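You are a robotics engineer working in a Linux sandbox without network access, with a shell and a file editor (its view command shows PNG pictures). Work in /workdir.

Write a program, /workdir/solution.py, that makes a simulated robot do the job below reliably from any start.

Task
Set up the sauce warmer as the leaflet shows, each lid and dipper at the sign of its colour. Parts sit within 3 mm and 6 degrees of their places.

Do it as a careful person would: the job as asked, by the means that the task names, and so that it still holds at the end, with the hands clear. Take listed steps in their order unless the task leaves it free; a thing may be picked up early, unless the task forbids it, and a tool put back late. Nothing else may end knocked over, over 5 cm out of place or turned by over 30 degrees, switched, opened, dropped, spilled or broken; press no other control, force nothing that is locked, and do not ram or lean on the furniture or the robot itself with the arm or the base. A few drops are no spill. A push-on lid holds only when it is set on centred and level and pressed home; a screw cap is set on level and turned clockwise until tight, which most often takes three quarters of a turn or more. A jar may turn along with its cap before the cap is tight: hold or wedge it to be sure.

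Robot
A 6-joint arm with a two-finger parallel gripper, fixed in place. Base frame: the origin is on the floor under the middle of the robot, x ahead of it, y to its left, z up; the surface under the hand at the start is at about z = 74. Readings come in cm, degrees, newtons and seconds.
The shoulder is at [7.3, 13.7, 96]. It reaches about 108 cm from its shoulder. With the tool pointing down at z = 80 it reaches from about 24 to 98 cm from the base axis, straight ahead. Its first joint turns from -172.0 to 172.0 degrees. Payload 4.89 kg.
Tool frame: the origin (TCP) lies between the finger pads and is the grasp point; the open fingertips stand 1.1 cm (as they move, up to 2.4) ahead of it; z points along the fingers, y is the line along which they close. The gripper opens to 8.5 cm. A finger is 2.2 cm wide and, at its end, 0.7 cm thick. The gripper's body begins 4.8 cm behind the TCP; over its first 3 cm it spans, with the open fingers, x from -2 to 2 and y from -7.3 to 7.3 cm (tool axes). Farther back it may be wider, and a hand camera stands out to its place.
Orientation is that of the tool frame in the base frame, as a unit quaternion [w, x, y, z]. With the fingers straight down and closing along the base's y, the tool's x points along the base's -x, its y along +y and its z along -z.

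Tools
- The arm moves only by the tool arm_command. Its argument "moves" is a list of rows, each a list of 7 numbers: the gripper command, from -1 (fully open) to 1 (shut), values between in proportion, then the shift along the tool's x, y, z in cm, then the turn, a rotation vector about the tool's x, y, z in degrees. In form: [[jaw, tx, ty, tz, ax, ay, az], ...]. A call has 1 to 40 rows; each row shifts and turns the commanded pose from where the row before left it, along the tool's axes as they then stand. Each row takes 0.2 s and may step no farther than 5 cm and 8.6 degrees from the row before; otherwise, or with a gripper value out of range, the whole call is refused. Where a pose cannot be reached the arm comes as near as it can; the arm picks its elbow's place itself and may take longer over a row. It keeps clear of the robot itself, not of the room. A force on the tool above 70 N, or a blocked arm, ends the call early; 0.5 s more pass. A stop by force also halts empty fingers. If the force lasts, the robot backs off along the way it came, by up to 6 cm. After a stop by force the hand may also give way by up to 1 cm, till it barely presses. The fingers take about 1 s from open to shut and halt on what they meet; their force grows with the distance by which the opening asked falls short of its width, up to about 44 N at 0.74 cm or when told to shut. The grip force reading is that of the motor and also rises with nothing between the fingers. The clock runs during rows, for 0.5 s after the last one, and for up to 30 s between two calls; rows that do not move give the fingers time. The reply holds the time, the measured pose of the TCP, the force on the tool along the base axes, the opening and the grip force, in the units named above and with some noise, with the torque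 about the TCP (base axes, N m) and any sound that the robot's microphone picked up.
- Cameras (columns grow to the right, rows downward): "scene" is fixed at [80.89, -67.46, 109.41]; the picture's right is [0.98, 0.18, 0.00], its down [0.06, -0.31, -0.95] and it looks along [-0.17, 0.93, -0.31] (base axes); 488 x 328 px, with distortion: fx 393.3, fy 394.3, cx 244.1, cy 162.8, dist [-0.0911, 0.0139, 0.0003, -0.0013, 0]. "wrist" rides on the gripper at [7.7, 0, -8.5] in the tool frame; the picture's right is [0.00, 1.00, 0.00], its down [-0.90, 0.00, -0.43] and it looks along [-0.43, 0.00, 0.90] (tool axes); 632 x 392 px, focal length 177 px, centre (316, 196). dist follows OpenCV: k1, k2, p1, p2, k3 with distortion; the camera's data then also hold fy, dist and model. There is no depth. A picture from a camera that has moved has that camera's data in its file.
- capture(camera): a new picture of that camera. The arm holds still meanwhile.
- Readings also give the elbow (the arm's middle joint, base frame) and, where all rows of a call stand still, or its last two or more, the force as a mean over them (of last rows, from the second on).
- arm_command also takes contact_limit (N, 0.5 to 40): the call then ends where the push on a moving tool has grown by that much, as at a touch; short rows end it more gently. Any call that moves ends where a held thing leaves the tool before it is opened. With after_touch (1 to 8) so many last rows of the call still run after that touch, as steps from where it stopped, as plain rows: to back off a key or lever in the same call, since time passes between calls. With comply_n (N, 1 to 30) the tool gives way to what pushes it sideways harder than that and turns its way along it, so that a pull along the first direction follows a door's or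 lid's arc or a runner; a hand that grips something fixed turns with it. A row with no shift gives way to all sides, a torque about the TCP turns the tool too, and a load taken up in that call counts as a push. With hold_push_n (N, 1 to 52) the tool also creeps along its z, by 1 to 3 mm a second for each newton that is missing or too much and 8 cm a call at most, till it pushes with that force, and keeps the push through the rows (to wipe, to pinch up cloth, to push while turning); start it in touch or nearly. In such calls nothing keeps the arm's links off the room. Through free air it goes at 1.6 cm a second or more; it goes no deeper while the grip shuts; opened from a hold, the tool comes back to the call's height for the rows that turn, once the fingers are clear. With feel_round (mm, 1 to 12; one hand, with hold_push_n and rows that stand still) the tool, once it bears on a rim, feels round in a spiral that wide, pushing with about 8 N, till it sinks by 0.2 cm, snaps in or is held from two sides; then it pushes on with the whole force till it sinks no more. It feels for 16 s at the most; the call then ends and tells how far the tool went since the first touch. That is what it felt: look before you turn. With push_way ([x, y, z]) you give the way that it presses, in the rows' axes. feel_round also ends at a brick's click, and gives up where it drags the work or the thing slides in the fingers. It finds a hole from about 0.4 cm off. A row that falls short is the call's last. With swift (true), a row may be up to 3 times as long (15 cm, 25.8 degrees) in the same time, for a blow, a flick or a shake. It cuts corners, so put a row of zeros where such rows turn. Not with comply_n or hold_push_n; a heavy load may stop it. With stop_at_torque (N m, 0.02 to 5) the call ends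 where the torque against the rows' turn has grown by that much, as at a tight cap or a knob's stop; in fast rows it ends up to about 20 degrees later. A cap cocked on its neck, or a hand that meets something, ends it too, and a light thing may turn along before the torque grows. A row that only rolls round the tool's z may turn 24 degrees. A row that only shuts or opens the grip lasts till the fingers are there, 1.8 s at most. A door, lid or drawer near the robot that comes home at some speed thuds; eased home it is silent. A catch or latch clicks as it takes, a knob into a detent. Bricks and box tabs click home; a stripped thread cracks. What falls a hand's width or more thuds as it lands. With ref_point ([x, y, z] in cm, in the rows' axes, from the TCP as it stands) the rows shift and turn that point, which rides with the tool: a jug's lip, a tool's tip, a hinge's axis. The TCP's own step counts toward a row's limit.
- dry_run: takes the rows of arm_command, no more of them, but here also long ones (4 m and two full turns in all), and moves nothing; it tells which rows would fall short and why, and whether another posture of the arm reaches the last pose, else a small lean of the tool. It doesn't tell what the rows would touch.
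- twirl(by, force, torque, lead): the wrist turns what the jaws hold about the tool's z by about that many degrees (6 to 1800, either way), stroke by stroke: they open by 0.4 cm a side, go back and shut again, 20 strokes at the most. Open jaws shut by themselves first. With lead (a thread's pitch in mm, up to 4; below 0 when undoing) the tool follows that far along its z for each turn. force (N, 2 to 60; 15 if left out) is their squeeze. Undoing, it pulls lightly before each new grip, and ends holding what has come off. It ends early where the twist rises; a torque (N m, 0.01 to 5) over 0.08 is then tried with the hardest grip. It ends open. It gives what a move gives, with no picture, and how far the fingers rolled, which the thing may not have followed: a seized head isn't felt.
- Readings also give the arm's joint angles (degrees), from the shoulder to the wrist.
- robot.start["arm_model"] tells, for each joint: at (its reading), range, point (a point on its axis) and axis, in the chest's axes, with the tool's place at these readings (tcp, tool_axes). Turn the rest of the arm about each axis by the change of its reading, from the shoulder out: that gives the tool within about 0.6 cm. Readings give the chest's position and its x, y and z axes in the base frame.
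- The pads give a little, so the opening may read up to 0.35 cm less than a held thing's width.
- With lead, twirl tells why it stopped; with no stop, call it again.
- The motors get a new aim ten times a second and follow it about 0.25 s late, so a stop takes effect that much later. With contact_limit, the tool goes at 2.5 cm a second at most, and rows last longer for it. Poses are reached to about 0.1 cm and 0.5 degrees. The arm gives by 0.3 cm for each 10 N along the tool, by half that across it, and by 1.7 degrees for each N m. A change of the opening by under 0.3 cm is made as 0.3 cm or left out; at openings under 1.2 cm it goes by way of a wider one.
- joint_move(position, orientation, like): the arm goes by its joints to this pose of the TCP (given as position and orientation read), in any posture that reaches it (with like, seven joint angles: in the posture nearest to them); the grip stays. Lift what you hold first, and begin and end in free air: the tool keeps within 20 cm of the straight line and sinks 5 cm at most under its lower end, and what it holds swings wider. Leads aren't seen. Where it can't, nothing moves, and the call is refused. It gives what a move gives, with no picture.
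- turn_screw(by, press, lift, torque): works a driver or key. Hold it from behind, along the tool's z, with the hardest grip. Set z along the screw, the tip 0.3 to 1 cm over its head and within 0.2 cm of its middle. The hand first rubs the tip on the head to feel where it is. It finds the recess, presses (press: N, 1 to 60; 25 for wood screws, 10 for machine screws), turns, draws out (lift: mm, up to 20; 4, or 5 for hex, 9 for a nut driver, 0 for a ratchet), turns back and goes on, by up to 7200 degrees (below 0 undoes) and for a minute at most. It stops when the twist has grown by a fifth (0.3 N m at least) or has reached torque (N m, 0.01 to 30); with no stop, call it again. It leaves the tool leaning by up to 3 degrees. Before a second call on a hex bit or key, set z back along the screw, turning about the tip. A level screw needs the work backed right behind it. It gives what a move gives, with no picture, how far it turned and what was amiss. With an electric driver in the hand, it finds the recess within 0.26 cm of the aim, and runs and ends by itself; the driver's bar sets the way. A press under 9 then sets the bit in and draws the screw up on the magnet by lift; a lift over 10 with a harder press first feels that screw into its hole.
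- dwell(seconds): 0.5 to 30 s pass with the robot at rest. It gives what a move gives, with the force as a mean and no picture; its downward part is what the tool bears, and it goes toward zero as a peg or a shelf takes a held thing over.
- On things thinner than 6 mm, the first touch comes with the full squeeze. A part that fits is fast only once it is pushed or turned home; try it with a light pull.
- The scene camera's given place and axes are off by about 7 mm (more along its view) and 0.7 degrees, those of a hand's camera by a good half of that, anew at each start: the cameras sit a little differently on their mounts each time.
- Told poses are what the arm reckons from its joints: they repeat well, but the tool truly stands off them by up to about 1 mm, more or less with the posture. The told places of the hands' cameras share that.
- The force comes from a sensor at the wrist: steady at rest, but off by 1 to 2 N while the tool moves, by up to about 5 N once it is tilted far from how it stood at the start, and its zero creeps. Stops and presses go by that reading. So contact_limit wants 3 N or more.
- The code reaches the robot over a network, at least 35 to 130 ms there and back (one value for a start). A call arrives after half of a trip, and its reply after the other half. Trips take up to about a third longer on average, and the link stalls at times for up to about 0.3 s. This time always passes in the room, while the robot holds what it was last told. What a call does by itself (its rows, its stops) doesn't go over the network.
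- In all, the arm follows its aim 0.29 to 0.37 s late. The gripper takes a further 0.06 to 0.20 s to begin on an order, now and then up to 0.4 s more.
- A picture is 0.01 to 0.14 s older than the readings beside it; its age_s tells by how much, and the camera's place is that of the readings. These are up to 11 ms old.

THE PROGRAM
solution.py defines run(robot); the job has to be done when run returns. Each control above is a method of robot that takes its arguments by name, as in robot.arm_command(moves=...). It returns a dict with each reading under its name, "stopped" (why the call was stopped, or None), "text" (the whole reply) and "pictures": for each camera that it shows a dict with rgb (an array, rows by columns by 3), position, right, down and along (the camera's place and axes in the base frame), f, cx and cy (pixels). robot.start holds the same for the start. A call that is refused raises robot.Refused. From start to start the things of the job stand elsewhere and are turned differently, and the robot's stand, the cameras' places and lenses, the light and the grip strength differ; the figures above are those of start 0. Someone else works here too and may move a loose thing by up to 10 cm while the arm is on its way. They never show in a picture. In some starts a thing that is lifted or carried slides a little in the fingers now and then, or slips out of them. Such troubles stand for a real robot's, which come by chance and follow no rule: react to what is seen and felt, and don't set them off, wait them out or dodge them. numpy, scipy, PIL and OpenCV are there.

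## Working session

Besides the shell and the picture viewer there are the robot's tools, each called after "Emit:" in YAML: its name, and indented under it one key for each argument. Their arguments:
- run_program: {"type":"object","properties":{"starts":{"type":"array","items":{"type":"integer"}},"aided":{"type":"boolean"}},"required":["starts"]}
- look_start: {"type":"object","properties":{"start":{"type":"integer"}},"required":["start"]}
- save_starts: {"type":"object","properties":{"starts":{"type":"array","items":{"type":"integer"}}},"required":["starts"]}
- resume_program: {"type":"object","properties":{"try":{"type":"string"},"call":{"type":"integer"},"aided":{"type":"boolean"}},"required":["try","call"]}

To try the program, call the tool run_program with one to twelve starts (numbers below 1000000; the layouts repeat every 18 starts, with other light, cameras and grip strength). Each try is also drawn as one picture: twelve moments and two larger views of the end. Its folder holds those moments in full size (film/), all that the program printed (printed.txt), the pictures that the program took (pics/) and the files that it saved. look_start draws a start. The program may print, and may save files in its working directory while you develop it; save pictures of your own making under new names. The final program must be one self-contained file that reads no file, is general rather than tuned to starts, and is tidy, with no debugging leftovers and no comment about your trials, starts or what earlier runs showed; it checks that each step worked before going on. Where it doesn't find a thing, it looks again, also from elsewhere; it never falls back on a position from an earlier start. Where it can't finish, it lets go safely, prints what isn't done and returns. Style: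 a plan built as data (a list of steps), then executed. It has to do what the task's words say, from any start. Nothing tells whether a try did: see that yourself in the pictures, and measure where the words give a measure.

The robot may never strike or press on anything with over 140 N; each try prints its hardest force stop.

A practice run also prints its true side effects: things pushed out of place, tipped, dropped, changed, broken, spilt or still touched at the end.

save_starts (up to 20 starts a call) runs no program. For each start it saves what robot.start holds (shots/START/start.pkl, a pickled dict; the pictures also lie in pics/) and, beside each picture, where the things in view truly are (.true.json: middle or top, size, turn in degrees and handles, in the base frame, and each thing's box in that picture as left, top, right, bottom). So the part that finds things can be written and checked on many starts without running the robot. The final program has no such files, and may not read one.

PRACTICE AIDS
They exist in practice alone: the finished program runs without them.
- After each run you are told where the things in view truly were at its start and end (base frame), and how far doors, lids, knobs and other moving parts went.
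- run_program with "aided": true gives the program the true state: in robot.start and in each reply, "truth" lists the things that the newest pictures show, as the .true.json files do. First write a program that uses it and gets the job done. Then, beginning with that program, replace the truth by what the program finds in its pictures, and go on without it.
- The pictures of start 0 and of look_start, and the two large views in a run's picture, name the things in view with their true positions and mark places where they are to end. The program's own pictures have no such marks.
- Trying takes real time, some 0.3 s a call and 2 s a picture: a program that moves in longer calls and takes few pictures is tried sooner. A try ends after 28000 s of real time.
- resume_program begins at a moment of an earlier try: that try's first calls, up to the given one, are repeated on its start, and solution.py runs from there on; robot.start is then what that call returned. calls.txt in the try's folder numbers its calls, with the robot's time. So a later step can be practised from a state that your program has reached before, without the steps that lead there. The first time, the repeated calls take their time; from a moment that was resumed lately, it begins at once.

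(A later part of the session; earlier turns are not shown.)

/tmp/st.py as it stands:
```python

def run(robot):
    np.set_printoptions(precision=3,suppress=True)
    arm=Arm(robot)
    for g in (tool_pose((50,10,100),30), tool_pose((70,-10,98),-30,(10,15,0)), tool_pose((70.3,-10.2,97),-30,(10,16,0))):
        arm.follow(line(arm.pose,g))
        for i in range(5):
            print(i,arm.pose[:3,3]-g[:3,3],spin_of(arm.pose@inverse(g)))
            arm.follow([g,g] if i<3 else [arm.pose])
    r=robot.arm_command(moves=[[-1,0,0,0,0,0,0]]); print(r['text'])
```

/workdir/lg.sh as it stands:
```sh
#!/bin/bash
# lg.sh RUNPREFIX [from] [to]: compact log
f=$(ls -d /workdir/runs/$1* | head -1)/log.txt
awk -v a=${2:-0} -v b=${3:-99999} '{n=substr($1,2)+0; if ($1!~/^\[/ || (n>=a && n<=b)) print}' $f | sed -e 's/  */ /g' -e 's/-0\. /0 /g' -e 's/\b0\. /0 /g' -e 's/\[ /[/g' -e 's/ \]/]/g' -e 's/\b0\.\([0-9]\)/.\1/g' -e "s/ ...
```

```bash
cd /workdir; cat src/x_debug.py; cat st.py; cat pic.py; cat show.py; cat dev.py | head -80
```

```text
# ---- development only
import pickle, time, os, sys, traceback
np.set_printoptions(precision=2, suppress=True, linewidth=200)
_L = open('log.txt', 'w', buffering=1); _S = dict(n=0, W=None, step='', fits=[], calls=0, done=[], troubles=0)
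_RES = open('/workdir/resume.txt').read().strip() if os.path.exists('/workdir/resume.txt') else None
_MAXT = int(open('/workdir/maxtrouble.txt').read()) if os.path.exists('/workdir/maxtrouble.txt') else 999
def LOG(*a): print(f"[{_S['calls']}]", *a, file=_L)
_KEYS = 'clock,position,orientation,ft_force,mean force,wrist_torque,gripper_width,grip_force,joint angles,elbow,joints allow a turn about the tool\'s z of,chest position,chest axes'.split(',')
class _Robot:
    def __init__(s, r, start): s.r = r; s.start = start
    def __getattr__(s, n):
        def f(**k):
            rep = getattr(s.r, n)(**k); _S['calls'] += 1
            if n == 'arm_command':
                _S['rep'] = rep; extra = [l for l in rep['text'].strip().split('\n') if l.split(':')[0] not in _KEYS and not l.startswith('stopped')]
                if extra or rep['stopped'] and 'as much as was asked' not in rep['stopped']: LOG('   CMD', {a: b for a, b in k.items() if a != 'moves'}, rep['stopped'], '|', extra)
            if n == 'dry_run' and 'fall short' in rep['text']: LOG('   DRY', rep['text'][:300])
            return rep
        return f
_look = Arm.look
def look(s):
    v = _look(s); v.n = _S['calls']; v.opening = s.opening; v.tool = s.pose; return v
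Arm.look = look
def rel(a, b, shape):
    d = inverse(a) @ b; return f"{moved(d, shape.middle) - shape.middle} {spin_of(d).round(1)}"
def keep(tag, thing, views, before, pose=None):
    W = _S['W']; _S['fits'].append(dict(tag=tag, step=_S['step'], kind=thing.kind.name, before=before, pose=(thing.pose if pose is None else pose).copy(), views=[(v.n, v.opening, v.tool) for v in views], mount=W.arm.mount.pose, board=W.world.board, place=thing.place,
        carried=[(W.world.load.kind.name, p) for _, p in views[0].carried if W.world.load and thing is not W.world.load],
        others=[(t.kind.name, t.pose.copy()) for t in W.world.things if t is not thing], stands=[(t.kind.name, p) for t, (_, p) in W.world.stands.items()]))
def wrap(cls, name):
    def deco(g):
        f = getattr(cls, name); setattr(cls, name, lambda s, *a, **k: g(f, s, *a, **k))
    return deco
def mm(m): return f'e{m.edges:.2f} c{m.colours:.1f} s{m.shown:.1f}'
@wrap(Scout, 'refit')
def _(f, s, thing, views, *a, **k):
    b = thing.pose.copy(); r = f(s, thing, views, *a, **k); m = match(thing.kind.shape, thing.pose, views, s.world.bodies(thing))
    keep('refit', thing, views, b)
    if not r or gap(b, thing.pose)[0] > .1 or m.support < .45: LOG('  refit', thing.kind.name, r, mm(m), rel(b, thing.pose, thing.kind.shape))
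    return r
@wrap(Scout, 'has_left')
def _(f, s, thing, view):
    r = f(s, thing, view)
    if r: LOG('  LEFT', thing.kind.name, mm(match(thing.kind.shape, thing.pose, [view], s.world.bodies(thing)))); keep('left', thing, [view], thing.pose)
    return r
@wrap(Worker, 'check_hold')
def _(f, s):
    b = s.arm.pose @ s.hold; h = s.hold; v = f(s); t = s.world.load; c, v.carried = v.carried, []; p = c[0][1]; m = match(t.kind.in_hand or t.kind.shape, p, [v], s.world.bodies()); keep('hold', t, [v], b, p); v.carried = c
    R = s.arm.pose[:3, :3]; LOG('  hold' if h is s.hold else '  SLID', f'w{s.arm.opening:.2f}', mm(m), (p - b)[:3, 3] @ R, (spin_of(p @ inverse(b)) @ R).round(1)); return v
@wrap(Worker, 'pick')
def _(f, s, T):
    g = T.grasp; a, b = T.source @ g.tool, T.goal @ g.tool
    LOG(f"{_S['step']}: pick at {moved(inverse(s.world.board), T.thing.middle).round(1)} tilt {angle_between(T.source[:3,2],Z):.0f} cost {T.cost:.1f} w{g.width} lean {angle_between(a[:3,2],-Z):.0f}/{angle_between(b[:3,2],-Z):.0f} clr {s.world.pick_clearance(T.thing,g,T.source):.1f}/{s.world.place_clearance(T.thing,g,T.goal):.1f}")
    return f(s, T)
@wrap(Worker, 'is_home')
def _(f, s, goal):
    r = f(s, goal); LOG('  home', r, (s.arm.pose @ s.world.carried[1] - goal)[:3, 3] @ s.scout.base.pose[:3, :3], 'stopped' if s.arm.stopped else 'no stop'); return r
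@wrap(Worker, 'sits')
def _(f, s, step, views):
    r = f(s, step, views); t = s.seated.get(step.name)
    if t is not None and t.place is not None: LOG('  SITS', step.name, r, rel(s.scout.base.pose @ t.place, t.pose, t.kind.shape))
    return r
def dump(s):
    w = s.world; T = w.things + ([w.load] if w.load else [])
    pickle.dump(dict(things=[(t.kind.name, t.pose, t.place, t.handled) for t in T], stands={T.index(t): p for t, (_, p) in w.stands.items()}, board=w.board, mount=s.arm.mount.pose, jaw=s.arm.jaw,
        seated={n: T.index(t) for n, t in s.seated.items()}, done=_S['done'], calls=_S['calls'], start={k: v for k, v in s.arm.robot.start.items() if k != 'pictures'}, rep={k: v for k, v in _S['rep'].items() if k != 'pictures'},
        load=w.load and (w.grasp.tool, w.grasp.width, w.grasp.cost, w.grasp.sidle, w.grasp.wedging, s.hold)), open(f"state{_S['calls']}.pkl", 'wb'))
def restore(s, D):
    w = s.world; T = [Thing(s.scout.kinds[n], p, pl, h) for n, p, pl, h in D['things']]; w.things = list(T); s.scout.base = [t for t in T if t.kind.name == 'base'][0]
    w.stands = {T[i]: (T[i].kind.stand, p) for i, p in D['stands'].items()}; w.board = D['board']; w.furniture = [table_shape()]; s.arm.mount.pose = D['mount']; s.arm.jaw = D['jaw']; s.arm.note(D['rep'])
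    s.seated = {n: T[i] for n, i in D['seated'].items()}; _S['done'] = D['done']; _S['calls'] = D['calls']; _S['rep'] = D['rep']
    if D['load']: w.load = w.things.pop(); w.grasp = Grasp(*D['load'][:5]); s.hold = D['load'][5]
@wrap(Worker, 'attempt')
def _(f, s, *a):
    dump(s); return f(s, *a)
@wrap(Worker, 'carry_out')
def _(f, s, step):
    if _RES and step.name in _S['done']: return True
    _S['step'] = step.name; r = f(s, step)
    if r: _S['done'].append(step.name)
    return r
@wrap(Worker, 'recover')
def _(f, s, tr):
    LOG(' TROUBLE', tr); _S['troubles'] += 1
    if _S['troubles'] > _MAXT: raise KeyboardInterrupt
    return f(s, tr)
@wrap(Worker, '__init__')
def _(f, s, r):
    _S['W'] = s; return f(s, r)
@wrap(Scout, 'find_again')
def _(f, s, t, *a):
    b = t.middle; r = f(s, t, *a); LOG('  found again', t.kind.name, moved(inverse(s.world.board), b).round(1), '->', moved(inverse(s.world.board), t.middle).round(1), f'tilt {angle_between(t.pose[:3,2],Z):.0f}'); return r
@wrap(Scout, 'find_all')
def _(f, s, w):
    if _RES: return restore(_S['W'], pickle.load(open('/workdir/' + _RES, 'rb')))
    r = f(s, w); LOG('board', s.world.board[:3, 3], round(heading(s.world.board), 1), 'mount', s.arm.mount.pose[:3, 3], spin_of(s.arm.mount.pose), 'base', s.base.pose[:3, 3], spin_of(spin(-heading(s.base.pose) * Z) @ s.base.pose)); return r
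_search = search
def search(sweep, kind, rests, count, *a, **k):
    t = time.process_time(); r = _search(sweep, kind, rests, count, *a, **k)
    if len(r) < count or min(x.support for x in r) < .5 or _S['step']: LOG('  search', kind.name, len(rests), [mm(x) for x in r], f'{time.process_time()-t:.0f}s')
    return r
_run = run
def run(robot):
    t = time.time()
    try: _run(_Robot(robot, pickle.load(open('/workdir/' + _RES, 'rb'))['start'] if _RES else robot.start))
    except KeyboardInterrupt: LOG('too many troubles')
    except Exception: LOG(traceback.format_exc()); raise
    finally:
        pickle.dump(_S['fits'], open('fits.pkl', 'wb')); LOG('END', f'{time.time()-t:.0f}s real, cpu {time.process_time():.0f}s, clock', _S['rep'].get('clock'))
# offline: W = state('runs/X/stateN.pkl')
from dev import *
class Fake:
    def __init__(s, start): s.start = start
def state(path):
    D = pickle.load(open('/workdir/' + path, 'rb')); s = Worker(Fake(D['start']))
    w = s.world; T = [Thing(s.scout.kinds[n], p, pl, h) for n, p, pl, h in D['things']]; w.things = list(T); s.scout.base = [t for t in T if t.kind.name == 'base'][0]
    w.stands = {T[i]: (T[i].kind.stand, p) for i, p in D['stands'].items()}; w.board = D['board']; w.furniture = [table_shape()]; s.arm.mount.pose = D['mount']; s.arm.jaw = D['jaw']; s.arm.note(D['rep'])
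    s.seated = {n: T[i] for n, i in D['seated'].items()}; s.done = D['done']
    if D['load']: w.load = w.things.pop(); w.grasp = Grasp(*D['load'][:5]); s.hold = D['load'][5]
    return s
def named(W, n): return [t for t in W.world.things if t.kind.name == n]
plan = {s.name: s for s in make_plan()}
# pic.py RUN cols scale call...: montage of the wrist pictures taken at these calls
import sys,glob,cv2,numpy as np
d=glob.glob(f'/workdir/runs/{sys.argv[1]}*/')[0]; cols,s=int(sys.argv[2]),float(sys.argv[3])
caps=[int(l.split()[0]) for l in open(d+'calls.txt') if 'capture' in l]; files=sorted((f for f in glob.glob(d+'pics/*_wrist.png') if '/000_' not in f),key=lambda f:int(f.split('/')[-1].split('_')[0])); caps=caps[-len(files):]
ims=[]
for n in map(int,sys.argv[4:]):
    i=int(np.argmin(abs(np.array(caps)-n))); im=cv2.resize((255*(cv2.imread(files[i])/255.)**.8).astype(np.uint8),None,fx=s,fy=s,interpolation=cv2.INTER_AREA if s<1 else cv2.INTER_CUBIC); cv2.putText(im,str(caps[i]),(3,14),0,.5,(0,255,255),1); ims.append(im)
while len(ims)%cols: ims.append(ims[0]*0)
cv2.imwrite('/workdir/v/a.png',np.vstack([np.hstack(ims[i:i+cols]) for i in range(0,len(ims),cols)]))
# show.py RUN idx...|tag=.. : overlays of the logged fits
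from dev import *
kinds=make_kinds()
def fits(run): return pickle.load(open(glob.glob(f'/workdir/runs/{run}*/fits.pkl')[0],'rb'))
def views(run,F):
    d=glob.glob(f'/workdir/runs/{run}*/')[0]; m=Mount(); m.pose=F['mount']; out=[]
    caps=[int(l.split()[0]) for l in open(d+'calls.txt') if 'capture' in l]; files=sorted(glob.glob(d+'pics/*_wrist.png'),key=lambda f:int(f.split('/')[-1].split('_')[0])); files=[f for f in files if '/000_' not in f]
    for n,op,tool in F['views']:
        v=View(loadpic(files[caps.index(n)][:-4]),op,m); v.tool=tool; v.n=n; out.append(v)
    return out
def others(F): return [(kinds[n].shape,p) for n,p in F['others']]+[(kinds[n].stand,p) for n,p in F['stands']]
if __name__=='__main__':
    run=sys.argv[1]; A=fits(run); ims=[]
    for a in sys.argv[2:]:
        n,_,kind=a.partition(':')
        for F in [F for F in A if F['views'][-1][0]==int(n) and (kind in F['kind'])][:1]:
            v=views(run,F)[-1]; im=overlay(v,[(kinds[F['kind']].shape,F['pose'])],pad=25,size=(500,400)); cv2.putText(im,f"{n} {F['tag']} {F['kind']}",(3,14),0,.5,(0,255,255),1); ims.append(im)
    grid(ims,min(3,len(ims)))
import glob,pickle,sys,json,time
for f in sorted(glob.glob('/workdir/src/[a-s]_*.py')): exec(compile(open(f).read(),f,'exec'))
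np.set_printoptions(precision=2,suppress=True,linewidth=160)
def loadpic(base):
    j=json.load(open(base+'.json')); j['rgb']=cv2.imread(base+'.png')[:,:,::-1].copy(); return j
def truth(s):
    T=[]
    for c in ('scene','wrist'):
        for t in json.load(open(f'/workdir/shots/{s%18}/pics/000_{c}.true.json'))['things']:
            if not any(u['centre']==t['centre'] for u in T): T.append(t)
    return T
def true_board(s):
    t=[t for t in truth(s) if t['name'].startswith('red sambal')][0]
    g=[t for t in truth(s) if t['name'].startswith('yellow dhal')][0]
    return shift(*t['centre'][:2],75)@spin(t['yaw']*Z)@shift(-20,12.5,0)
def overlay(v,bodies,s=4,pad=12,size=None,crop=True):
    uv=np.vstack([v.project(moved(pose,v.edges_of(shape,pose,[])[0]))[0] for shape,pose in bodies])
    if crop and len(uv): l,t_=np.maximum(uv.min(0)-pad,0).astype(int); r,b=(uv.max(0)+pad).astype(int)
    else: l=t_=0; r=b=1000
    im=v.rgb[t_:b,l:r,::-1]
    if size: s=min(size[0]/im.shape[1],size[1]/im.shape[0])
    im=cv2.resize((255*(im/255.)**.7).astype(np.uint8),None,fx=s,fy=s,interpolation=cv2.INTER_CUBIC)
    for u in uv: cv2.circle(im,tuple(int(x) for x in ((u-[l,t_]+.5)*s-.5).round()),1 if s>2.6 else 0,(255,0,255),-1)
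    if size:
        o=np.zeros((size[1],size[0],3),np.uint8); h,w=im[:size[1],:size[0]].shape[:2]; o[:h,:w]=im[:h,:w]; im=o
    return im
def grid(ims,cols,out='/workdir/v/a.png'):
    ims=list(ims)
    while len(ims)%cols: ims.append(ims[0]*0)
    cv2.imwrite(out,np.vstack([np.hstack(ims[i:i+cols]) for i in range(0,len(ims),cols)]))
def survey(s):
    d=pickle.load(open(f'/workdir/sv/{s}.pkl','rb')); m=Mount()
    return d['B'],m,{tag:[View(p,w,m) for t,p,w in d['out'] if t==tag] for tag in ('high','survey','cal')}
```

```bash
cd /workdir; ./lg.sh 027_start1; echo ------; ./lg.sh 027_start0 | tail -40
```

```text
[7] DRY would fall short: row 16 (row 16: the arm would meet the robot's body; short by 1.4 cm and 2.0 degrees; no clear posture reaches the last pose from here; it does 
[8] DRY would fall short: row 20 (row 20: the arm would meet the robot's body; short by .6 cm and 1.0 degrees; no clear posture reaches the last pose from here; it does w
[9] DRY would fall short: row 14, 15, 16 (row 14: the arm would meet the robot's body; short by 1.4 cm and 2.0 degrees; no clear posture reaches the last pose from here; 
[10] DRY would fall short: row 19, 20 (row 19: the arm would meet the robot's body; short by 2.6 cm and 3.0 degrees; no clear posture reaches the last pose from here; it 
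[11] DRY would fall short: row 14, 15, 16, 17 (row 14: the arm would meet the robot's body; short by .9 cm and 1.0 degrees; no clear posture reaches the last pose from he
[12] DRY would fall short: row 19, 20, 21 (row 19: the arm would meet the robot's body; short by 1.6 cm and 2.0 degrees; no clear posture reaches the last pose from here;
[13] DRY would fall short: row 15, 16, 17, 18 (row 15: the arm would meet the robot's body; short by 1.6 cm and 2.0 degrees; no clear posture reaches the last pose from h
[14] DRY would fall short: row 20, 21, 22 (row 20: the arm would meet the robot's body; short by 2.1 cm and 2.0 degrees; no clear posture reaches the last pose from here;
[14] Traceback (most recent call last):
 File "solution.py", line 1791, in run
 try: _run(_Robot(robot, pickle.load(open('/workdir/' + _RES, 'rb'))['start'] if _RES else robot.start))
 ~~~~^^^^^^^^^^^^^^^^^^^^^^^^^^^^^^^^^^^^^^^^^^^^^^^^^^^^^^^^^^^^^^^^^^^^^^^^^^^^^^^^^^^^^^^^^^^^^^
 File "solution.py", line 1679, in run
 worker.scout.find_all(collections.Counter(step.kind for step in plan))
 ~~~~~~~~~~~~~~~~~~~~~^^^^^^^^^^^^^^^^^^^^^^^^^^^^^^^^^^^^^^^^^^^^^^^^^
 File "solution.py", line 1718, in <lambda>
 f = getattr(cls, name); setattr(cls, name, lambda s, *a, **k: g(f, s, *a, **k))
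 ~^^^^^^^^^^^^^^^
 File "solution.py", line 1782, in _
 r = f(s, w); LOG('board', s.world.board[:3, 3], round(heading(s.world.board), 1), 'mount', s.arm.mount.pose[:3, 3], spin_of(s.arm.mount.pose), 'base', s.base.pose[:3, 3]
 File "solution.py", line 1362, in find_all
 high = self.find_board()
 File "solution.py", line 1318, in find_board
 travel(self.arm, world, tool_pose(moved(spin(bearing * Z), (48, 0, TABLE_HEIGHT + 48)), bearing))
 ~~~~~~^^^^^^^^^^^^^^^^^^^^^^^^^^^^^^^^^^^^^^^^^^^^^^^^^^^^^^^^^^^^^^^^^^^^^^^^^^^^^^^^^^^^^^^^^^^
 File "solution.py", line 1276, in travel
 raise Trouble("there is no clear route")
<run_path>.Trouble: there is no clear route

[14] END 8s real, cpu 1s, clock 7.8
------
[190] SITS left pot True [-.11 .01 .02] [-.3 -1.4 0]
[190] middle pot: pick at [-42.3 10.3 2.7] tilt 0 cost .0 w8.3 lean 0/1 clr 3.0/2.4
[198] hold w8.23 e0.75 c1.0 s0.5 [.04 .04 -.01] [.3 .3 0]
[201] hold w8.23 e0.73 c1.0 s0.5 [.01 .02 .01] [.3 -.7 0]
[203] hold w8.23 e0.80 c1.0 s0.5 [.03 .04 .04] [.4 -.4 0]
[205] home True [.03 -.12 .81] no stop
[208] SITS middle pot True [-.02 .13 -.01] [-.8 -.5 0]
[208] right pot: pick at [-44.9 -10.8 2.5] tilt 18 cost .4 w8.3 lean 18/1 clr 3.0/2.4
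[216] hold w8.32 e0.79 c1.0 s0.5 [-.02 .07 -.02] [0 -.1 0]
[218] CMD {} stopped in row 14: the held thing left the tool| ['heard: thud']
[218] TROUBLE the arm was stopped on its way: stopped in row 14: the held thing left the tool
[232] search pot 3 [] 1s
[232] search pot 7 ['e0.35 c1.0 s1.1'] 2s
[232] found again pot [-18.7 .9 17.5] -> [-5.4 18.6 4.5] tilt 99
[232] TROUBLE no grasp is clear
[244] search pot 3 [] 1s
[244] search pot 7 [] 2s
[256] search pot 3 [] 2s
[256] search pot 7 [] 3s
[268] search pot 3 [] 8s
[268] search pot 7 [] 14s
[268] TROUBLE the pot is not to be seen any more
[268] TROUBLE no grasp is clear
[280] search pot 3 [] 1s
[280] search pot 7 [] 1s
[292] search pot 3 [] 3s
[292] search pot 7 [] 5s
[304] search pot 3 [] 7s
[304] search pot 7 [] 12s
[304] TROUBLE the pot is not to be seen any more
[304] TROUBLE no grasp is clear
[316] search pot 3 [] 1s
[316] search pot 7 [] 1s
[328] search pot 3 [] 3s
[328] search pot 7 [] 3s
[340] search pot 3 [] 8s
[340] search pot 7 [] 13s
[340] TROUBLE the pot is not to be seen any more
[340] too many troubles
[340] END 783s real, cpu 174s, clock 681.9
```

```bash
cd /workdir; ./lg.sh 027_start2 | tail -90 | cut -c1-130; echo ------; ./lg.sh 027_start5 | tail -50 | cut -c1-130; ls runs/027_start5 | head -30 | tr '\n' ' '
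```

```text
[287] SITS middle pot True [-.01 .04 .01] [.1 .5 0]
[287] right pot: pick at [-45.9 -3.7 2.4] tilt 13 cost .3 w8.3 lean 13/0 clr 3.0/2.0
[295] hold w8.35 e0.81 c1.0 s0.5 [-.15 0 .04] [-.1 -.5 0]
[298] hold w8.35 e0.66 c1.0 s0.5 [.01 0 0] [0 -.1 0]
[300] hold w8.35 e0.67 c1.0 s0.5 [-.02 -.01 0] [0 .1 0]
[302] home True [.03 -.02 .89] no stop
[305] SITS right pot True [-.04 -.06 .01] [-.1 -.4 0]
[305] yellow lid: pick at [38.8 0 1.6] tilt 1 cost .7 w2.2 lean 1/0 clr 1.4/.8
[313] hold w2.20 e0.64 c1.0 s0.4 [.03 .04 .07] [-.3 -.1 0]
[316] hold w2.20 e0.72 c1.0 s0.4 [.08 .03 .04] [-.2 .2 0]
[318] hold w2.20 e0.77 c1.0 s0.4 [.05 .01 .04] [-.1 .2 0]
[319] home True [-.03 -.05 -.06] stopped
[322] refit yellow lid True e0.76 c1.0 s0.6 [-.11 .06 -.02] [-.2 0 0]
[322] SITS yellow lid True [-.08 .09 -.02] [-.2 0 0]
[322] green lid: pick at [43.1 11.9 1.6] tilt 1 cost 1.5 w2.2 lean 13/12 clr 1.1/.8
[330] hold w2.16 e0.48 c1.0 s0.4 [-.03 .04 0] [-.2 .5 0]
[333] hold w2.16 e0.61 c1.0 s0.4 [-.01 0 -.02] [-.1 -1.3 0]
[335] hold w2.16 e0.64 c1.0 s0.4 [-.02 .01 -.04] [-.2 -1.2 0]
[336] home True [.07 .02 -.03] stopped
[339] SITS green lid True [-.09 .05 .03] [-.3 -.8 0]
[339] red lid: pick at [43.6 -13.9 1.6] tilt 1 cost .7 w2.2 lean 1/0 clr 1.3/.8
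[347] hold w2.16 e0.71 c1.0 s0.4 [-.07 .02 .01] [-.3 -.4 0]
[350] hold w2.16 e0.66 c1.0 s0.4 [-.05 .04 -.04] [-.3 .1 0]
[352] hold w2.16 e0.70 c1.0 s0.4 [-.05 .03 -.04] [-.2 -.4 0]
[352] refit pot True e0.65 c1.0 s0.1 [.12 .05 0] [-.1 .2 0]
[357] home True [0 .01 -.11] stopped
[360] refit red lid True e0.71 c1.0 s0.6 [-.12 .01 0] [-.2 -.2 0]
[360] SITS red lid True [0 -.02 0] [-.2 -.2 0]
[360] yellow dipper: pick at [30.2 13.5 7.] tilt 1 cost .4 w1.2 lean 1/0 clr 3.0/3.0
[368] SLID w1.19 e0.67 c1.0 s0.3 [-.18 .06 .02] [-.2 -.4 0]
[371] hold w1.19 e0.71 c1.0 s0.3 [.02 -.04 .02] [0 -.1 -.1]
[373] hold w1.19 e0.68 c1.0 s0.3 [-.01 -.03 .01] [0 -.2 -.1]
[378] home True [.03 .03 -.09] stopped
[381] refit yellow dipper True e0.66 c1.0 s0.4 [.07 .02 -.01] [.1 -.7 .1]
[381] SITS yellow dipper True [.07 .02 -.01] [.1 -.7 .1]
[381] green dipper: pick at [31.2 -.6 7.1] tilt 1 cost .3 w1.2 lean 1/0 clr 3.0/3.0
[389] hold w1.19 e0.64 c1.0 s0.3 [-.2 .04 .01] [-.2 -1.1 0]
[392] hold w1.19 e0.60 c1.0 s0.3 [.02 .01 -.02] [-.1 .6 0]
[394] SLID w1.19 e0.67 c1.0 s0.3 [.27 -.04 0] [.2 1.8 0]
[399] home True [.16 .01 .16] stopped
[402] refit green dipper True e0.58 c1.0 s0.4 [.03 -.01 0] [.9 -.6 1.]
[402] SITS green dipper True [.03 -.01 0] [.9 -.6 1.]
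[402] red dipper: pick at [25.6 5.4 7.] tilt 2 cost .3 w1.2 lean 2/0 clr 3.0/3.0
[410] hold w1.19 e0.68 c1.0 s0.3 [.02 .02 .02] [-.1 .1 0]
[413] hold w1.19 e0.65 c1.0 s0.3 [.12 .01 0] [-.2 1.2 0]
[415] SLID w1.19 e0.56 c1.0 s0.3 [-.21 -.01 -.01] [-.1 -.3 -.1]
[419] home True [-.07 -.03 -.1] stopped
[422] refit red dipper True e0.61 c1.0 s0.4 [.06 0 0] [.5 -1.3 1.1]
[422] SITS red dipper True [.06 0 0] [.5 -1.3 1.1]
[422] yellow sign: pick at [29. -12.5 2.3] tilt 1 cost 2.3 w5.2 lean 11/12 clr 1.3/.8
[430] SLID w5.18 e0.81 c1.0 s0.4 [-.39 -.04 .22] [.2 -1.9 0]
[433] hold w5.18 e0.73 c1.0 s0.4 [.14 -.02 -.01] [0 2.1 .2]
[435] hold w5.18 e0.75 c1.0 s0.4 [.16 0 -.03] [-.1 2.4 .1]
[436] home True [.03 .04 -.1] stopped
[439] SITS yellow sign True [.01 .04 .01] [.1 .1 -.4]
[439] green sign: pick at [28.8 -6.9 2.2] tilt 6 cost 2.6 w5.2 lean 15/12 clr 1.3/.7
[443] refit green sign True e0.69 c1.0 s0.4 [-.18 -.02 .01] [.1 0 1.4]
[447] SLID w5.36 e0.58 c1.0 s0.5 [-.44 -.02 .9] [.3 6.7 -.3]
[450] hold w5.33 e0.66 c1.0 s0.5 [.08 -.01 -.01] [.2 .9 -.2]
[452] hold w5.33 e0.56 c1.0 s0.5 [-.01 -.01 0] [.3 -.2 -.3]
[454] home False [0 .02 .67] stopped
[456] hold w5.33 e0.69 c1.0 s0.5 [.08 -.01 -.01] [.3 1.1 -.2]
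[458] hold w5.33 e0.69 c1.0 s0.5 [.2 -.02 -.04] [.3 3. -.4]
[460] home False [-.07 .03 .66] stopped
[461] CMD {'hold_push_n': 8, 'feel_round': 3} stopped in row 3: it sank and bears again, or is held from two sides| ['the tool wen
[461] home True [-.06 -.36 -.8] stopped
[464] refit green sign False e0.08 c0.0 s0.5 [0 0 0.] [0 0 -0.]
[464] TROUBLE not where it was: green sign
[476] search green sign 1 [] 1s
[476] search green sign 3 ['e0.89 c1.0 s2.3'] 1s
[476] found again green sign [-2.5 -1.8 4.1] -> [-3.2 -5.6 .3] tilt 87
[476] TROUBLE no grasp is clear
[488] search green sign 1 [] 1s
[488] search green sign 3 ['e0.89 c1.0 s2.1'] 1s
[488] found again green sign [-3.2 -5.6 .3] -> [-3.2 -5.6 .2] tilt 90
[488] TROUBLE no grasp is clear
[500] search green sign 1 [] 1s
[500] search green sign 3 ['e0.91 c1.0 s2.1'] 2s
[500] found again green sign [-3.2 -5.6 .2] -> [-3.2 -5.6 .2] tilt 89
[500] TROUBLE no grasp is clear
[512] search green sign 1 [] 1s
[512] search green sign 3 ['e0.90 c1.0 s2.1'] 2s
[512] found again green sign [-3.2 -5.6 .2] -> [-3.2 -5.6 .2] tilt 91
[512] TROUBLE no grasp is clear
[524] search green sign 1 [] 1s
[524] search green sign 3 ['e0.89 c1.0 s2.1'] 1s
[524] found again green sign [-3.2 -5.6 .2] -> [-3.2 -5.6 .1] tilt 89
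[524] TROUBLE no grasp is clear
[524] too many troubles
[524] END 1108s real, cpu 144s, clock 921.0
------
[462] DRY would fall short: row 19, 20, 21, 22 (row 19: the arm would meet the robot's body; short by 1.4 cm and .0 degrees; no cl
[463] DRY would fall short: row 16, 17, 18 (row 16: the arm would meet the robot's body; short by .6 cm and .0 degrees; no clear p
[464] DRY would fall short: row 19, 20, 21, 22, 24 (row 19: the arm would meet the robot's body; short by 1.5 cm and .0 degrees; n
[468] DRY would fall short: row 3, 4, 5, 6, 7, 8, 9, 10, 11, 12, 13, 14, 15, 16, 17, 18, 19, 20 (row 3: the arm would meet the rob
[477] search base 1 ['e0.34 c1.0 s6.2'] 15s
[477] found again base [0 6.5 2.1] -> [0 6.5 2.1] tilt 0
[478] SLID w5.20 e0.48 c1.0 s0.5 [.94 0 1.74] [0 7.6 .1]
[481] SLID w5.20 e0.74 c1.0 s0.5 [.54 .01 -.08] [.1 12.9 0]
[483] SLID w5.20 e0.63 c1.0 s0.3 [-2.08 0 .15] [0 -21.1 0]
[483] refit base False e0.00 c1.0 s0.0 [0 0 0.] [0 0 -0.]
[483] TROUBLE not where it was: base
[495] search base 1 [] 5s
[495] search base 1 [] 4s
[506] CMD {} stopped in row 8: the held thing left the tool| ['heard: thud']
[509] search base 1 [] 9s
[509] search base 1 [] 5s
[510] DRY would fall short: row 13, 14, 15 (row 13: the arm would meet the robot's body; short by .4 cm and .0 degrees; no clear p
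[511] DRY would fall short: row 15, 16, 17, 18 (row 15: the arm would meet the robot's body; short by 1.5 cm and .0 degrees; no cl
[512] DRY would fall short: row 14, 15, 16 (row 14: the arm would meet the robot's body; short by .5 cm and .0 degrees; no clear p
[513] DRY would fall short: row 16, 17, 18, 19 (row 16: the arm would meet the robot's body; short by 1.9 cm and 1.0 degrees; no c
[514] DRY would fall short: row 15, 16, 17 (row 15: the arm would meet the robot's body; short by .7 cm and .0 degrees; no clear p
[515] DRY would fall short: row 17, 18, 19, 20 (row 17: the arm would meet the robot's body; short by 2.2 cm and 1.0 degrees; no c
[516] DRY would fall short: row 15, 16, 17 (row 15: the arm would meet the robot's body; short by .7 cm and .0 degrees; no clear p
[517] DRY would fall short: row 17, 18, 19, 20 (row 17: the arm would meet the robot's body; short by 2.3 cm and 1.0 degrees; no c
[521] DRY would fall short: row 3, 4, 5, 6, 7, 8, 9, 10, 11, 12, 13, 14, 15, 16, 17, 18, 19, 20 (row 3: the arm would meet the rob
[530] search base 1 ['e0.35 c1.0 s6.2'] 14s
[530] found again base [0 6.5 2.1] -> [0 6.5 2.1] tilt 0
[530] TROUBLE it slipped out of the fingers
[544] search yellow sign 1 [] 0s
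[544] search yellow sign 3 [] 0s
[556] search yellow sign 1 [] 1s
[556] search yellow sign 3 [] 1s
[568] search yellow sign 1 [] 4s
[568] search yellow sign 3 ['e0.74 c1.0 s5.1'] 6s
[568] found again yellow sign [-30. 24. 24.9] -> [3.8 19.6 .3] tilt 87
[568] TROUBLE no grasp is clear
[580] search yellow sign 1 [] 0s
[580] search yellow sign 3 ['e0.87 c1.0 s1.4'] 1s
[580] found again yellow sign [3.8 19.6 .3] -> [3.8 19.8 0] tilt 83
[580] TROUBLE no grasp is clear
[592] search yellow sign 1 [] 1s
[592] search yellow sign 3 ['e0.71 c1.0 s1.6'] 1s
[592] found again yellow sign [3.8 19.8 0] -> [3.8 19.6 -.1] tilt 97
[592] TROUBLE no grasp is clear
[604] search yellow sign 1 [] 1s
[604] search yellow sign 3 ['e0.79 c1.0 s1.7'] 1s
[604] found again yellow sign [3.8 19.6 -.1] -> [3.8 19.6 .1] tilt 84
[604] TROUBLE no grasp is clear
[604] too many troubles
[604] END 1366s real, cpu 231s, clock 1137.2
calls.txt film film.png fits.pkl log.txt pics printed.txt solution.py state106.pkl state127.pkl state148.pkl state170.pkl state191.pkl state210.pkl state229.pkl state247.pkl state264.pkl state282.pkl state299.pkl state317.pkl state336.pkl state356.pkl state379.pkl state400.pkl state419.pkl state477.pkl state51.pkl state530.pkl state568.pkl state580.pkl 
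```

```bash
cd /workdir; ./lg.sh 027_start5 0 461 | grep -v DRY | grep -v " hold " | cut -c1-130 | tail -75; ./lg.sh 027_start2 0 290 | grep -v " hold " | cut -c1-130 | tail -42
```

```text
[162] refit panel False e0.00 c1.0 s0.0 [0 0 -0.] [0 0 0.]
[167] home True [.06 .05 -.1] stopped
[170] refit plate True e0.82 c1.0 s0.3 [-.06 -.04 -.08] [.1 .1 .2]
[170] SITS top plate True [-.08 -.03 -.08] [.1 .1 .2]
[170] left pot: pick at [-42.6 10.3 2.7] tilt 0 cost .0 w8.3 lean 0/0 clr 2.4/2.0
[181] refit base True e0.75 c1.0 s0.2 [-.1 -.09 .02] [-.2 -.3 -.2]
[188] home True [.14 -.14 .73] no stop
[191] SITS left pot True [-.13 -.13 .02] [.6 -1. 0]
[191] middle pot: pick at [-36.7 -1.5 2.7] tilt 0 cost .0 w8.3 lean 0/1 clr 3.0/2.4
[207] home True [.13 -.04 .82] no stop
[210] refit pot True e0.71 c1.0 s0.5 [-.12 -.01 -.01] [.6 .1 0]
[210] SITS middle pot True [-.2 -.17 -.01] [.6 .1 0]
[210] right pot: pick at [-45.8 -14.8 2.4] tilt 13 cost .3 w8.3 lean 13/0 clr 3.0/2.0
[214] refit pot True e0.84 c1.0 s0.5 [.07 -.04 .04] [0 -.6 -.3]
[226] home True [.01 -.07 .87] no stop
[229] refit pot True e0.75 c1.0 s0.5 [-.11 .06 -.04] [-.1 .2 0]
[229] SITS right pot True [-.1 -.06 -.04] [-.1 .2 0]
[229] yellow lid: pick at [39.6 -3.8 1.6] tilt 1 cost .8 w2.2 lean 1/0 clr 1.8/1.3
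[242] refit pot True e0.63 c1.0 s0.1 [.1 .07 0] [-.1 .2 0]
[244] home True [.05 0 -.13] stopped
[247] refit yellow lid True e0.69 c1.0 s0.6 [-.09 -.09 -.04] [.1 -.3 0]
[247] SITS yellow lid True [-.23 -.12 -.04] [.1 -.3 0]
[247] green lid: pick at [43. 14.8 1.6] tilt 1 cost .7 w2.2 lean 1/1 clr 1.4/.8
[258] SLID w2.18 e0.74 c1.0 s0.4 [.01 -.02 .18] [0 -1.3 0]
[261] home True [.07 -.03 -.16] stopped
[264] refit green lid True e0.70 c1.0 s0.6 [-.05 -.08 -.05] [.2 -.2 0]
[264] SITS green lid False [-.26 -.28 -.06] [.2 -.2 0]
[264] green lid: pick at [.3 5.5 11.8] tilt 0 cost .7 w2.2 lean 0/0 clr 1.2/1.3
[279] home True [.01 -.04 -.21] stopped
[282] SITS green lid False [-.18 -.26 -.06] [.3 -.1 0]
[282] green lid: pick at [.2 5.5 11.8] tilt 0 cost 1.8 w2.2 lean 12/12 clr 1.0/1.1
[295] refit pot False e0.60 c1.0 s0.1 [0 0 0.] [0 0 -0.]
[296] home True [-.01 .06 -.17] stopped
[299] refit green lid True e0.82 c1.0 s0.5 [.03 -.1 -.04] [.4 -.3 0]
[299] SITS green lid False [-.11 -.33 -.04] [.4 -.3 0]
[299] green lid: pick at [.2 5.6 11.8] tilt 0 cost 1.8 w2.2 lean 12/12 clr 1.0/1.1
[314] home True [-.04 .08 -.15] stopped
[317] SITS green lid False [.02 -.31 -.05] [.1 -.1 0]
[317] green lid: pick at [.3 5.6 11.8] tilt 1 cost 2.1 w2.2 lean 13/13 clr .8/.8
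[328] SLID w2.21 e0.62 c1.0 s0.4 [-.08 -.03 .13] [.3 -2.6 -.1]
[330] refit pot True e0.73 c1.0 s0.1 [.07 -.1 0] [.1 .1 0]
[333] home True [.04 .07 .01] stopped
[336] refit green lid True e0.75 c1.0 s0.6 [-.12 .02 -.05] [-.3 .1 0]
[336] SITS green lid True [.19 -.13 -.05] [-.3 .1 0]
[336] red lid: pick at [38.6 -16.5 1.5] tilt 1 cost .6 w2.2 lean 1/1 clr 1.3/.9
[347] refit pot True e0.64 c1.0 s0.1 [.13 -.07 0] [.1 .2 0]
[349] refit pot True e0.71 c1.0 s0.1 [-.03 -.11 0] [.1 0 0]
[353] home True [-.01 -.02 -.16] stopped
[356] refit red lid True e0.74 c1.0 s0.6 [-.11 .01 -.04] [-.3 .4 0]
[356] SITS red lid True [.11 -.1 -.04] [-.3 .4 0]
[356] yellow dipper: pick at [28.3 16.7 7.] tilt 1 cost .3 w1.2 lean 1/1 clr 3.0/3.0
[371] home False [.09 .05 .51] stopped
[375] SLID w1.19 e0.70 c1.0 s0.3 [-.14 .01 .12] [.1 -.3 0]
[376] home True [.03 .06 -.3] no stop
[376] home True [.03 .06 -.3] no stop
[379] SITS yellow dipper True [.07 .04 .01] [.1 .1 0]
[379] green dipper: pick at [29. -.9 7.] tilt 1 cost .2 w1.2 lean 1/0 clr 2.9/3.0
[390] SLID w1.19 e0.61 c1.0 s0.4 [-.29 .03 .01] [-.1 -.9 0]
[390] refit base True e0.63 c1.0 s0.1 [.12 .03 0] [-.1 -.3 0]
[397] home True [-.01 .07 -.07] stopped
[400] SITS green dipper True [.04 .06 .01] [.1 .2 -.3]
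[400] red dipper: pick at [31.2 7.1 7.] tilt 0 cost .1 w1.2 lean 0/0 clr 3.0/3.0
[408] SLID w1.19 e0.65 c1.0 s0.3 [-.22 .03 .1] [0 -1.3 .1]
[411] SLID w1.19 e0.75 c1.0 s0.4 [.28 -.01 .1] [.2 1.3 0]
[416] home True [-.02 .02 -.28] stopped
[419] refit red dipper True e0.60 c1.0 s0.4 [.02 -.01 0] [-.3 -.7 .4]
[419] SITS red dipper True [.02 -.01 0] [-.3 -.7 .4]
[419] yellow sign: pick at [29. -12.5 2.3] tilt 0 cost 2.6 w5.2 lean 12/12 clr 1.3/.7
[432] SLID w5.20 e0.78 c1.0 s0.4 [-1.44 0 .1] [-.1 -14.4 0]
[432] refit base False e0.00 c1.0 s0.0 [0 0 -0.] [0 0 0.]
[432] TROUBLE not where it was: base
[444] search base 1 [] 4s
[444] search base 1 [] 4s
[456] search base 1 [] 6s
[456] search base 1 [] 5s
[226] DRY would fall short: row 2, 4, 5, 6, 7, 8, 9 (row 2: the arm would meet the robot's body; short by .9 cm and .0 degrees; an
[227] DRY would fall short: row 2, 3, 5, 6, 7, 8, 9 (row 2: the arm would meet the robot's body; short by .9 cm and .0 degrees; an
[228] DRY would fall short: row 2, 3, 5, 6, 7, 8, 9, 10 (row 2: the arm would meet the robot's body; short by .9 cm and .0 degrees
[229] DRY would fall short: row 3, 5, 6, 7, 8 (row 3: the arm would meet the robot's body; short by 1.9 cm and .0 degrees; another
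[230] DRY would fall short: row 3 (row 3: the arm would meet the robot's body; short by 1.9 cm and .0 degrees; another posture of 
[231] DRY would fall short: row 2, 3, 5, 6, 7, 8 (row 2: the arm would meet the robot's body; short by 1.5 cm and .0 degrees; anot
[232] DRY would fall short: row 2, 3 (row 2: the arm would meet the robot's body; short by 1.5 cm and .0 degrees; another posture 
[233] DRY would fall short: row 2, 3, 4, 6, 7, 8, 9 (row 2: the arm would meet the robot's body; short by 1.4 cm and .0 degrees; a
[234] DRY would fall short: row 2, 3, 4 (row 2: the arm would meet the robot's body; short by 1.4 cm and .0 degrees; another postu
[235] DRY would fall short: row 2, 3, 4, 5, 7, 8, 9, 10 (row 2: the arm would meet the robot's body; short by 1.4 cm and .0 degree
[236] DRY would fall short: row 2, 3, 4, 5 (row 2: the arm would meet the robot's body; short by 1.4 cm and .0 degrees; another po
[237] DRY would fall short: row 2, 4, 5, 6, 7 (row 2: the arm would meet the robot's body; short by 1.9 cm and .0 degrees; no clea
[238] DRY would fall short: row 2, 4, 5, 6, 7, 8 (row 2: the arm would meet the robot's body; short by 1.9 cm and .0 degrees; no c
[239] DRY would fall short: row 2, 3, 5, 6, 7, 8 (row 2: the arm would meet the robot's body; short by 1.5 cm and .0 degrees; no c
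[240] DRY would fall short: row 2, 3, 5, 6, 7, 8, 9 (row 2: the arm would meet the robot's body; short by 1.5 cm and .0 degrees; n
[241] DRY would fall short: row 2, 3, 4, 6, 7, 8, 9 (row 2: the arm would meet the robot's body; short by 1.4 cm and .0 degrees; n
[242] DRY would fall short: row 2, 3, 4, 6, 7, 8, 9, 10 (row 2: the arm would meet the robot's body; short by 1.4 cm and .0 degree
[243] DRY would fall short: row 2, 3, 4, 5, 7, 8, 9, 10 (row 2: the arm would meet the robot's body; short by 1.2 cm and .0 degree
[244] DRY would fall short: row 2, 3, 4, 5, 7, 8, 9, 10, 11 (row 2: the arm would meet the robot's body; short by 1.2 cm and .0 de
[245] DRY would fall short: row 2 (row 2: the arm would meet the robot's body; short by 1.2 cm and .0 degrees; another posture of 
[246] DRY would fall short: row 2 (row 2: the arm would meet the robot's body; short by 1.2 cm and .0 degrees; another posture of 
[247] DRY would fall short: row 2, 3 (row 2: the arm would meet the robot's body; short by 1.1 cm and .0 degrees; another posture 
[248] DRY would fall short: row 2, 3 (row 2: the arm would meet the robot's body; short by 1.1 cm and .0 degrees; another posture 
[249] DRY would fall short: row 2, 3, 4 (row 2: the arm would meet the robot's body; short by 1.1 cm and .0 degrees; another postu
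[250] DRY would fall short: row 2, 3, 4 (row 2: the arm would meet the robot's body; short by 1.1 cm and .0 degrees; another postu
[251] DRY would fall short: row 2, 3, 4, 5 (row 2: the arm would meet the robot's body; short by 1.0 cm and .0 degrees; another po
[252] DRY would fall short: row 2, 3, 4, 5 (row 2: the arm would meet the robot's body; short by 1.0 cm and .0 degrees; another po
[253] DRY would fall short: row 2, 4, 5, 6, 7, 8 (row 2: the arm would meet the robot's body; short by 1.0 cm and .0 degrees; anot
[254] DRY would fall short: row 2, 4, 5, 6, 7, 8, 9 (row 2: the arm would meet the robot's body; short by 1.0 cm and .0 degrees; a
[255] DRY would fall short: row 2, 3, 5, 6, 7, 8, 9 (row 2: the arm would meet the robot's body; short by 1.1 cm and .0 degrees; a
[256] DRY would fall short: row 2, 3, 5, 6, 7, 8, 9, 10 (row 2: the arm would meet the robot's body; short by 1.1 cm and .0 degree
[257] DRY would fall short: row 2, 3, 4, 6, 7, 8, 9, 10 (row 2: the arm would meet the robot's body; short by .9 cm and .0 degrees
[258] DRY would fall short: row 2, 3, 4, 6, 7, 8, 9, 10, 11 (row 2: the arm would meet the robot's body; short by .9 cm and .0 deg
[259] DRY would fall short: row 2, 3, 4, 5, 7, 8, 9, 10, 11 (row 2: the arm would meet the robot's body; short by .9 cm and .0 deg
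[260] DRY would fall short: row 2, 3, 4, 5, 7, 8, 9, 10, 11, 12 (row 2: the arm would meet the robot's body; short by .9 cm and .0
[269] search pot 3 ['e0.81 c1.0 s2.0'] 1s
[269] found again pot [-37.1 -12.7 15.1] -> [-42.9 -15.7 2.7] tilt 1
[269] middle pot: pick at [-42.9 -15.7 2.7] tilt 1 cost .0 w8.3 lean 1/0 clr 3.0/2.0
[284] home True [-.01 .07 .89] no stop
[287] refit pot True e0.74 c1.0 s0.5 [.01 .11 .01] [.1 .5 0]
[287] SITS middle pot True [-.01 .04 .01] [.1 .5 0]
[287] right pot: pick at [-45.9 -3.7 2.4] tilt 13 cost .3 w8.3 lean 13/0 clr 3.0/2.0
```

```bash
cd /workdir; python3 pic.py 027_start5 3 .66 423 427 430 432 478 481; ./lg.sh 027_start5 419 436
```

```text
[419] refit red dipper True e0.60 c1.0 s0.4 [.02 -.01 0] [-.3 -.7 .4]
[419] SITS red dipper True [.02 -.01 0] [-.3 -.7 .4]
[419] yellow sign: pick at [29. -12.5 2.3] tilt 0 cost 2.6 w5.2 lean 12/12 clr 1.3/.7
[427] hold w5.20 e0.64 c1.0 s0.4 [.12 0 .03] [-.1 .7 .1]
[430] hold w5.20 e0.78 c0.8 s0.4 [-.07 .03 -.02] [-.2 -1.1 0]
[432] SLID w5.20 e0.78 c1.0 s0.4 [-1.44 0 .1] [-.1 -14.4 0]
[432] refit base False e0.00 c1.0 s0.0 [0 0 -0.] [0 0 0.]
[432] TROUBLE not where it was: base
```

View /workdir/v/a.png

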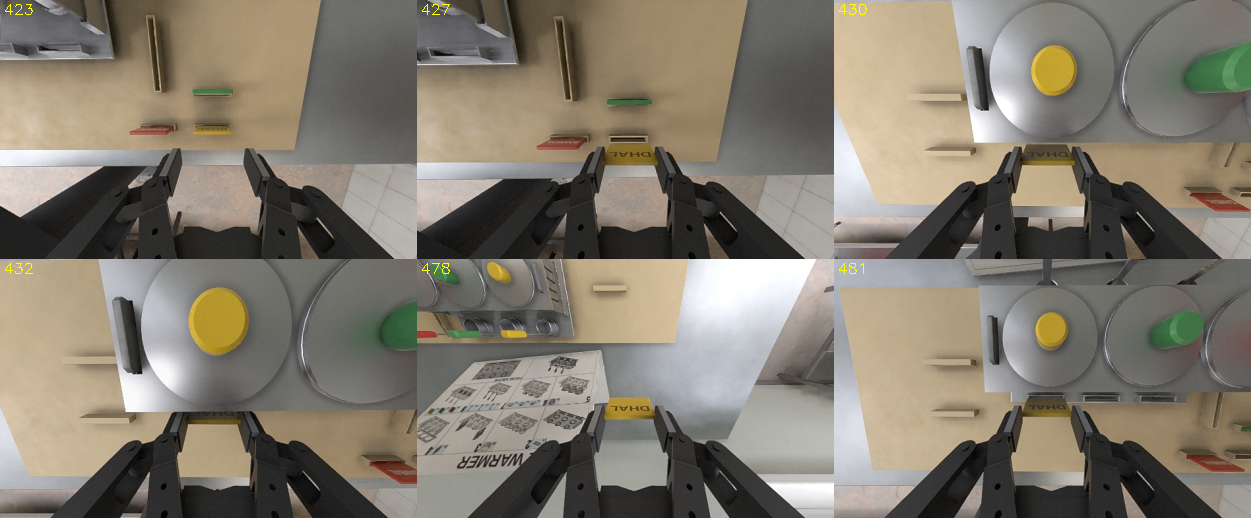

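```bash
cd /workdir; sed -n 208,222p runs/027_start0/calls.txt | cut -c1-200; ./lg.sh 027_start2 205 224 | cut -c1-150; sed -n 208,222p runs/027_start2/calls.txt | cut -c1-150; python3 pic.py 027_start0 3 .66 212 216 222 226 229 232
```

```text
208 429.4 s capture
209 430.8 s arm_command
210 431.0 s dry_run
211 436.2 s arm_command
212 436.4 s capture
213 443.3 s arm_command
214 444.9 s arm_command
215 448.2 s arm_command
216 448.3 s capture
217 449.1 s dry_run
218 452.6 s arm_command
219 454.2 s arm_command
220 457.1 s arm_command
221 457.2 s dry_run
222 462.2 s arm_command
[205] hold w8.17 e0.75 c1.0 s0.4 [-.07 .01 .06] [-.1 -.3 0]
[207] CMD {} stopped in row 7: the held thing left the tool| ['heard: thud']
[207] TROUBLE the arm was stopped on its way: stopped in row 7: the held thing left the tool
[213] DRY would fall short: row 4, 5, 6 (row 4: the arm would meet the robot's body; short by 2.6 cm and 1.0 degrees; no clear posture reaches the las
[214] DRY would fall short: row 5, 6, 7 (row 5: the arm would meet the robot's body; short by 2.6 cm and 1.0 degrees; no clear posture reaches the las
[215] DRY would fall short: row 3, 4, 5, 6 (row 3: the arm would meet the robot's body; short by 2.0 cm and 1.0 degrees; no clear posture reaches the 
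[216] DRY would fall short: row 3, 4, 5, 6, 7 (row 3: the arm would meet the robot's body; short by 1.0 cm and .0 degrees; no clear posture reaches th
[217] DRY would fall short: row 2, 4, 5, 6, 7 (row 2: the arm would meet the robot's body; short by .9 cm and .0 degrees; no clear posture reaches the
[218] DRY would fall short: row 2, 4, 5, 6, 7, 8 (row 2: the arm would meet the robot's body; short by .9 cm and .0 degrees; no clear posture reaches 
[219] DRY would fall short: row 2, 3, 5, 6, 7, 8 (row 2: the arm would meet the robot's body; short by .9 cm and .0 degrees; no clear posture reaches 
[220] DRY would fall short: row 2, 3, 5, 6, 7, 8, 9 (row 2: the arm would meet the robot's body; short by .9 cm and .0 degrees; no clear posture reach
[221] DRY would fall short: row 3, 4, 5, 6, 7 (row 3: the arm would meet the robot's body; short by .7 cm and 1.0 degrees; another posture of the arm 
[222] DRY would fall short: row 4, 5, 6, 7, 8 (row 4: the arm would meet the robot's body; short by 2.4 cm and 2.0 degrees; another posture of the arm
[223] DRY would fall short: row 3, 4, 5, 6, 7 (row 3: the arm would meet the robot's body; short by 2.2 cm and 2.0 degrees; another posture of the arm
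[224] DRY would fall short: row 3, 4, 5, 6, 7, 8 (row 3: the arm would meet the robot's body; short by 1.7 cm and 1.0 degrees; another posture of the 
208 421.5 s arm_command
209 424.2 s arm_command
210 424.3 s dry_run
211 427.4 s arm_command
212 427.4 s capture
213 427.6 s dry_run
214 427.6 s dry_run
215 427.7 s dry_run
216 427.8 s dry_run
217 427.9 s dry_run
218 427.9 s dry_run
219 428.0 s dry_run
220 428.1 s dry_run
221 428.2 s dry_run
222 428.3 s dry_run
```

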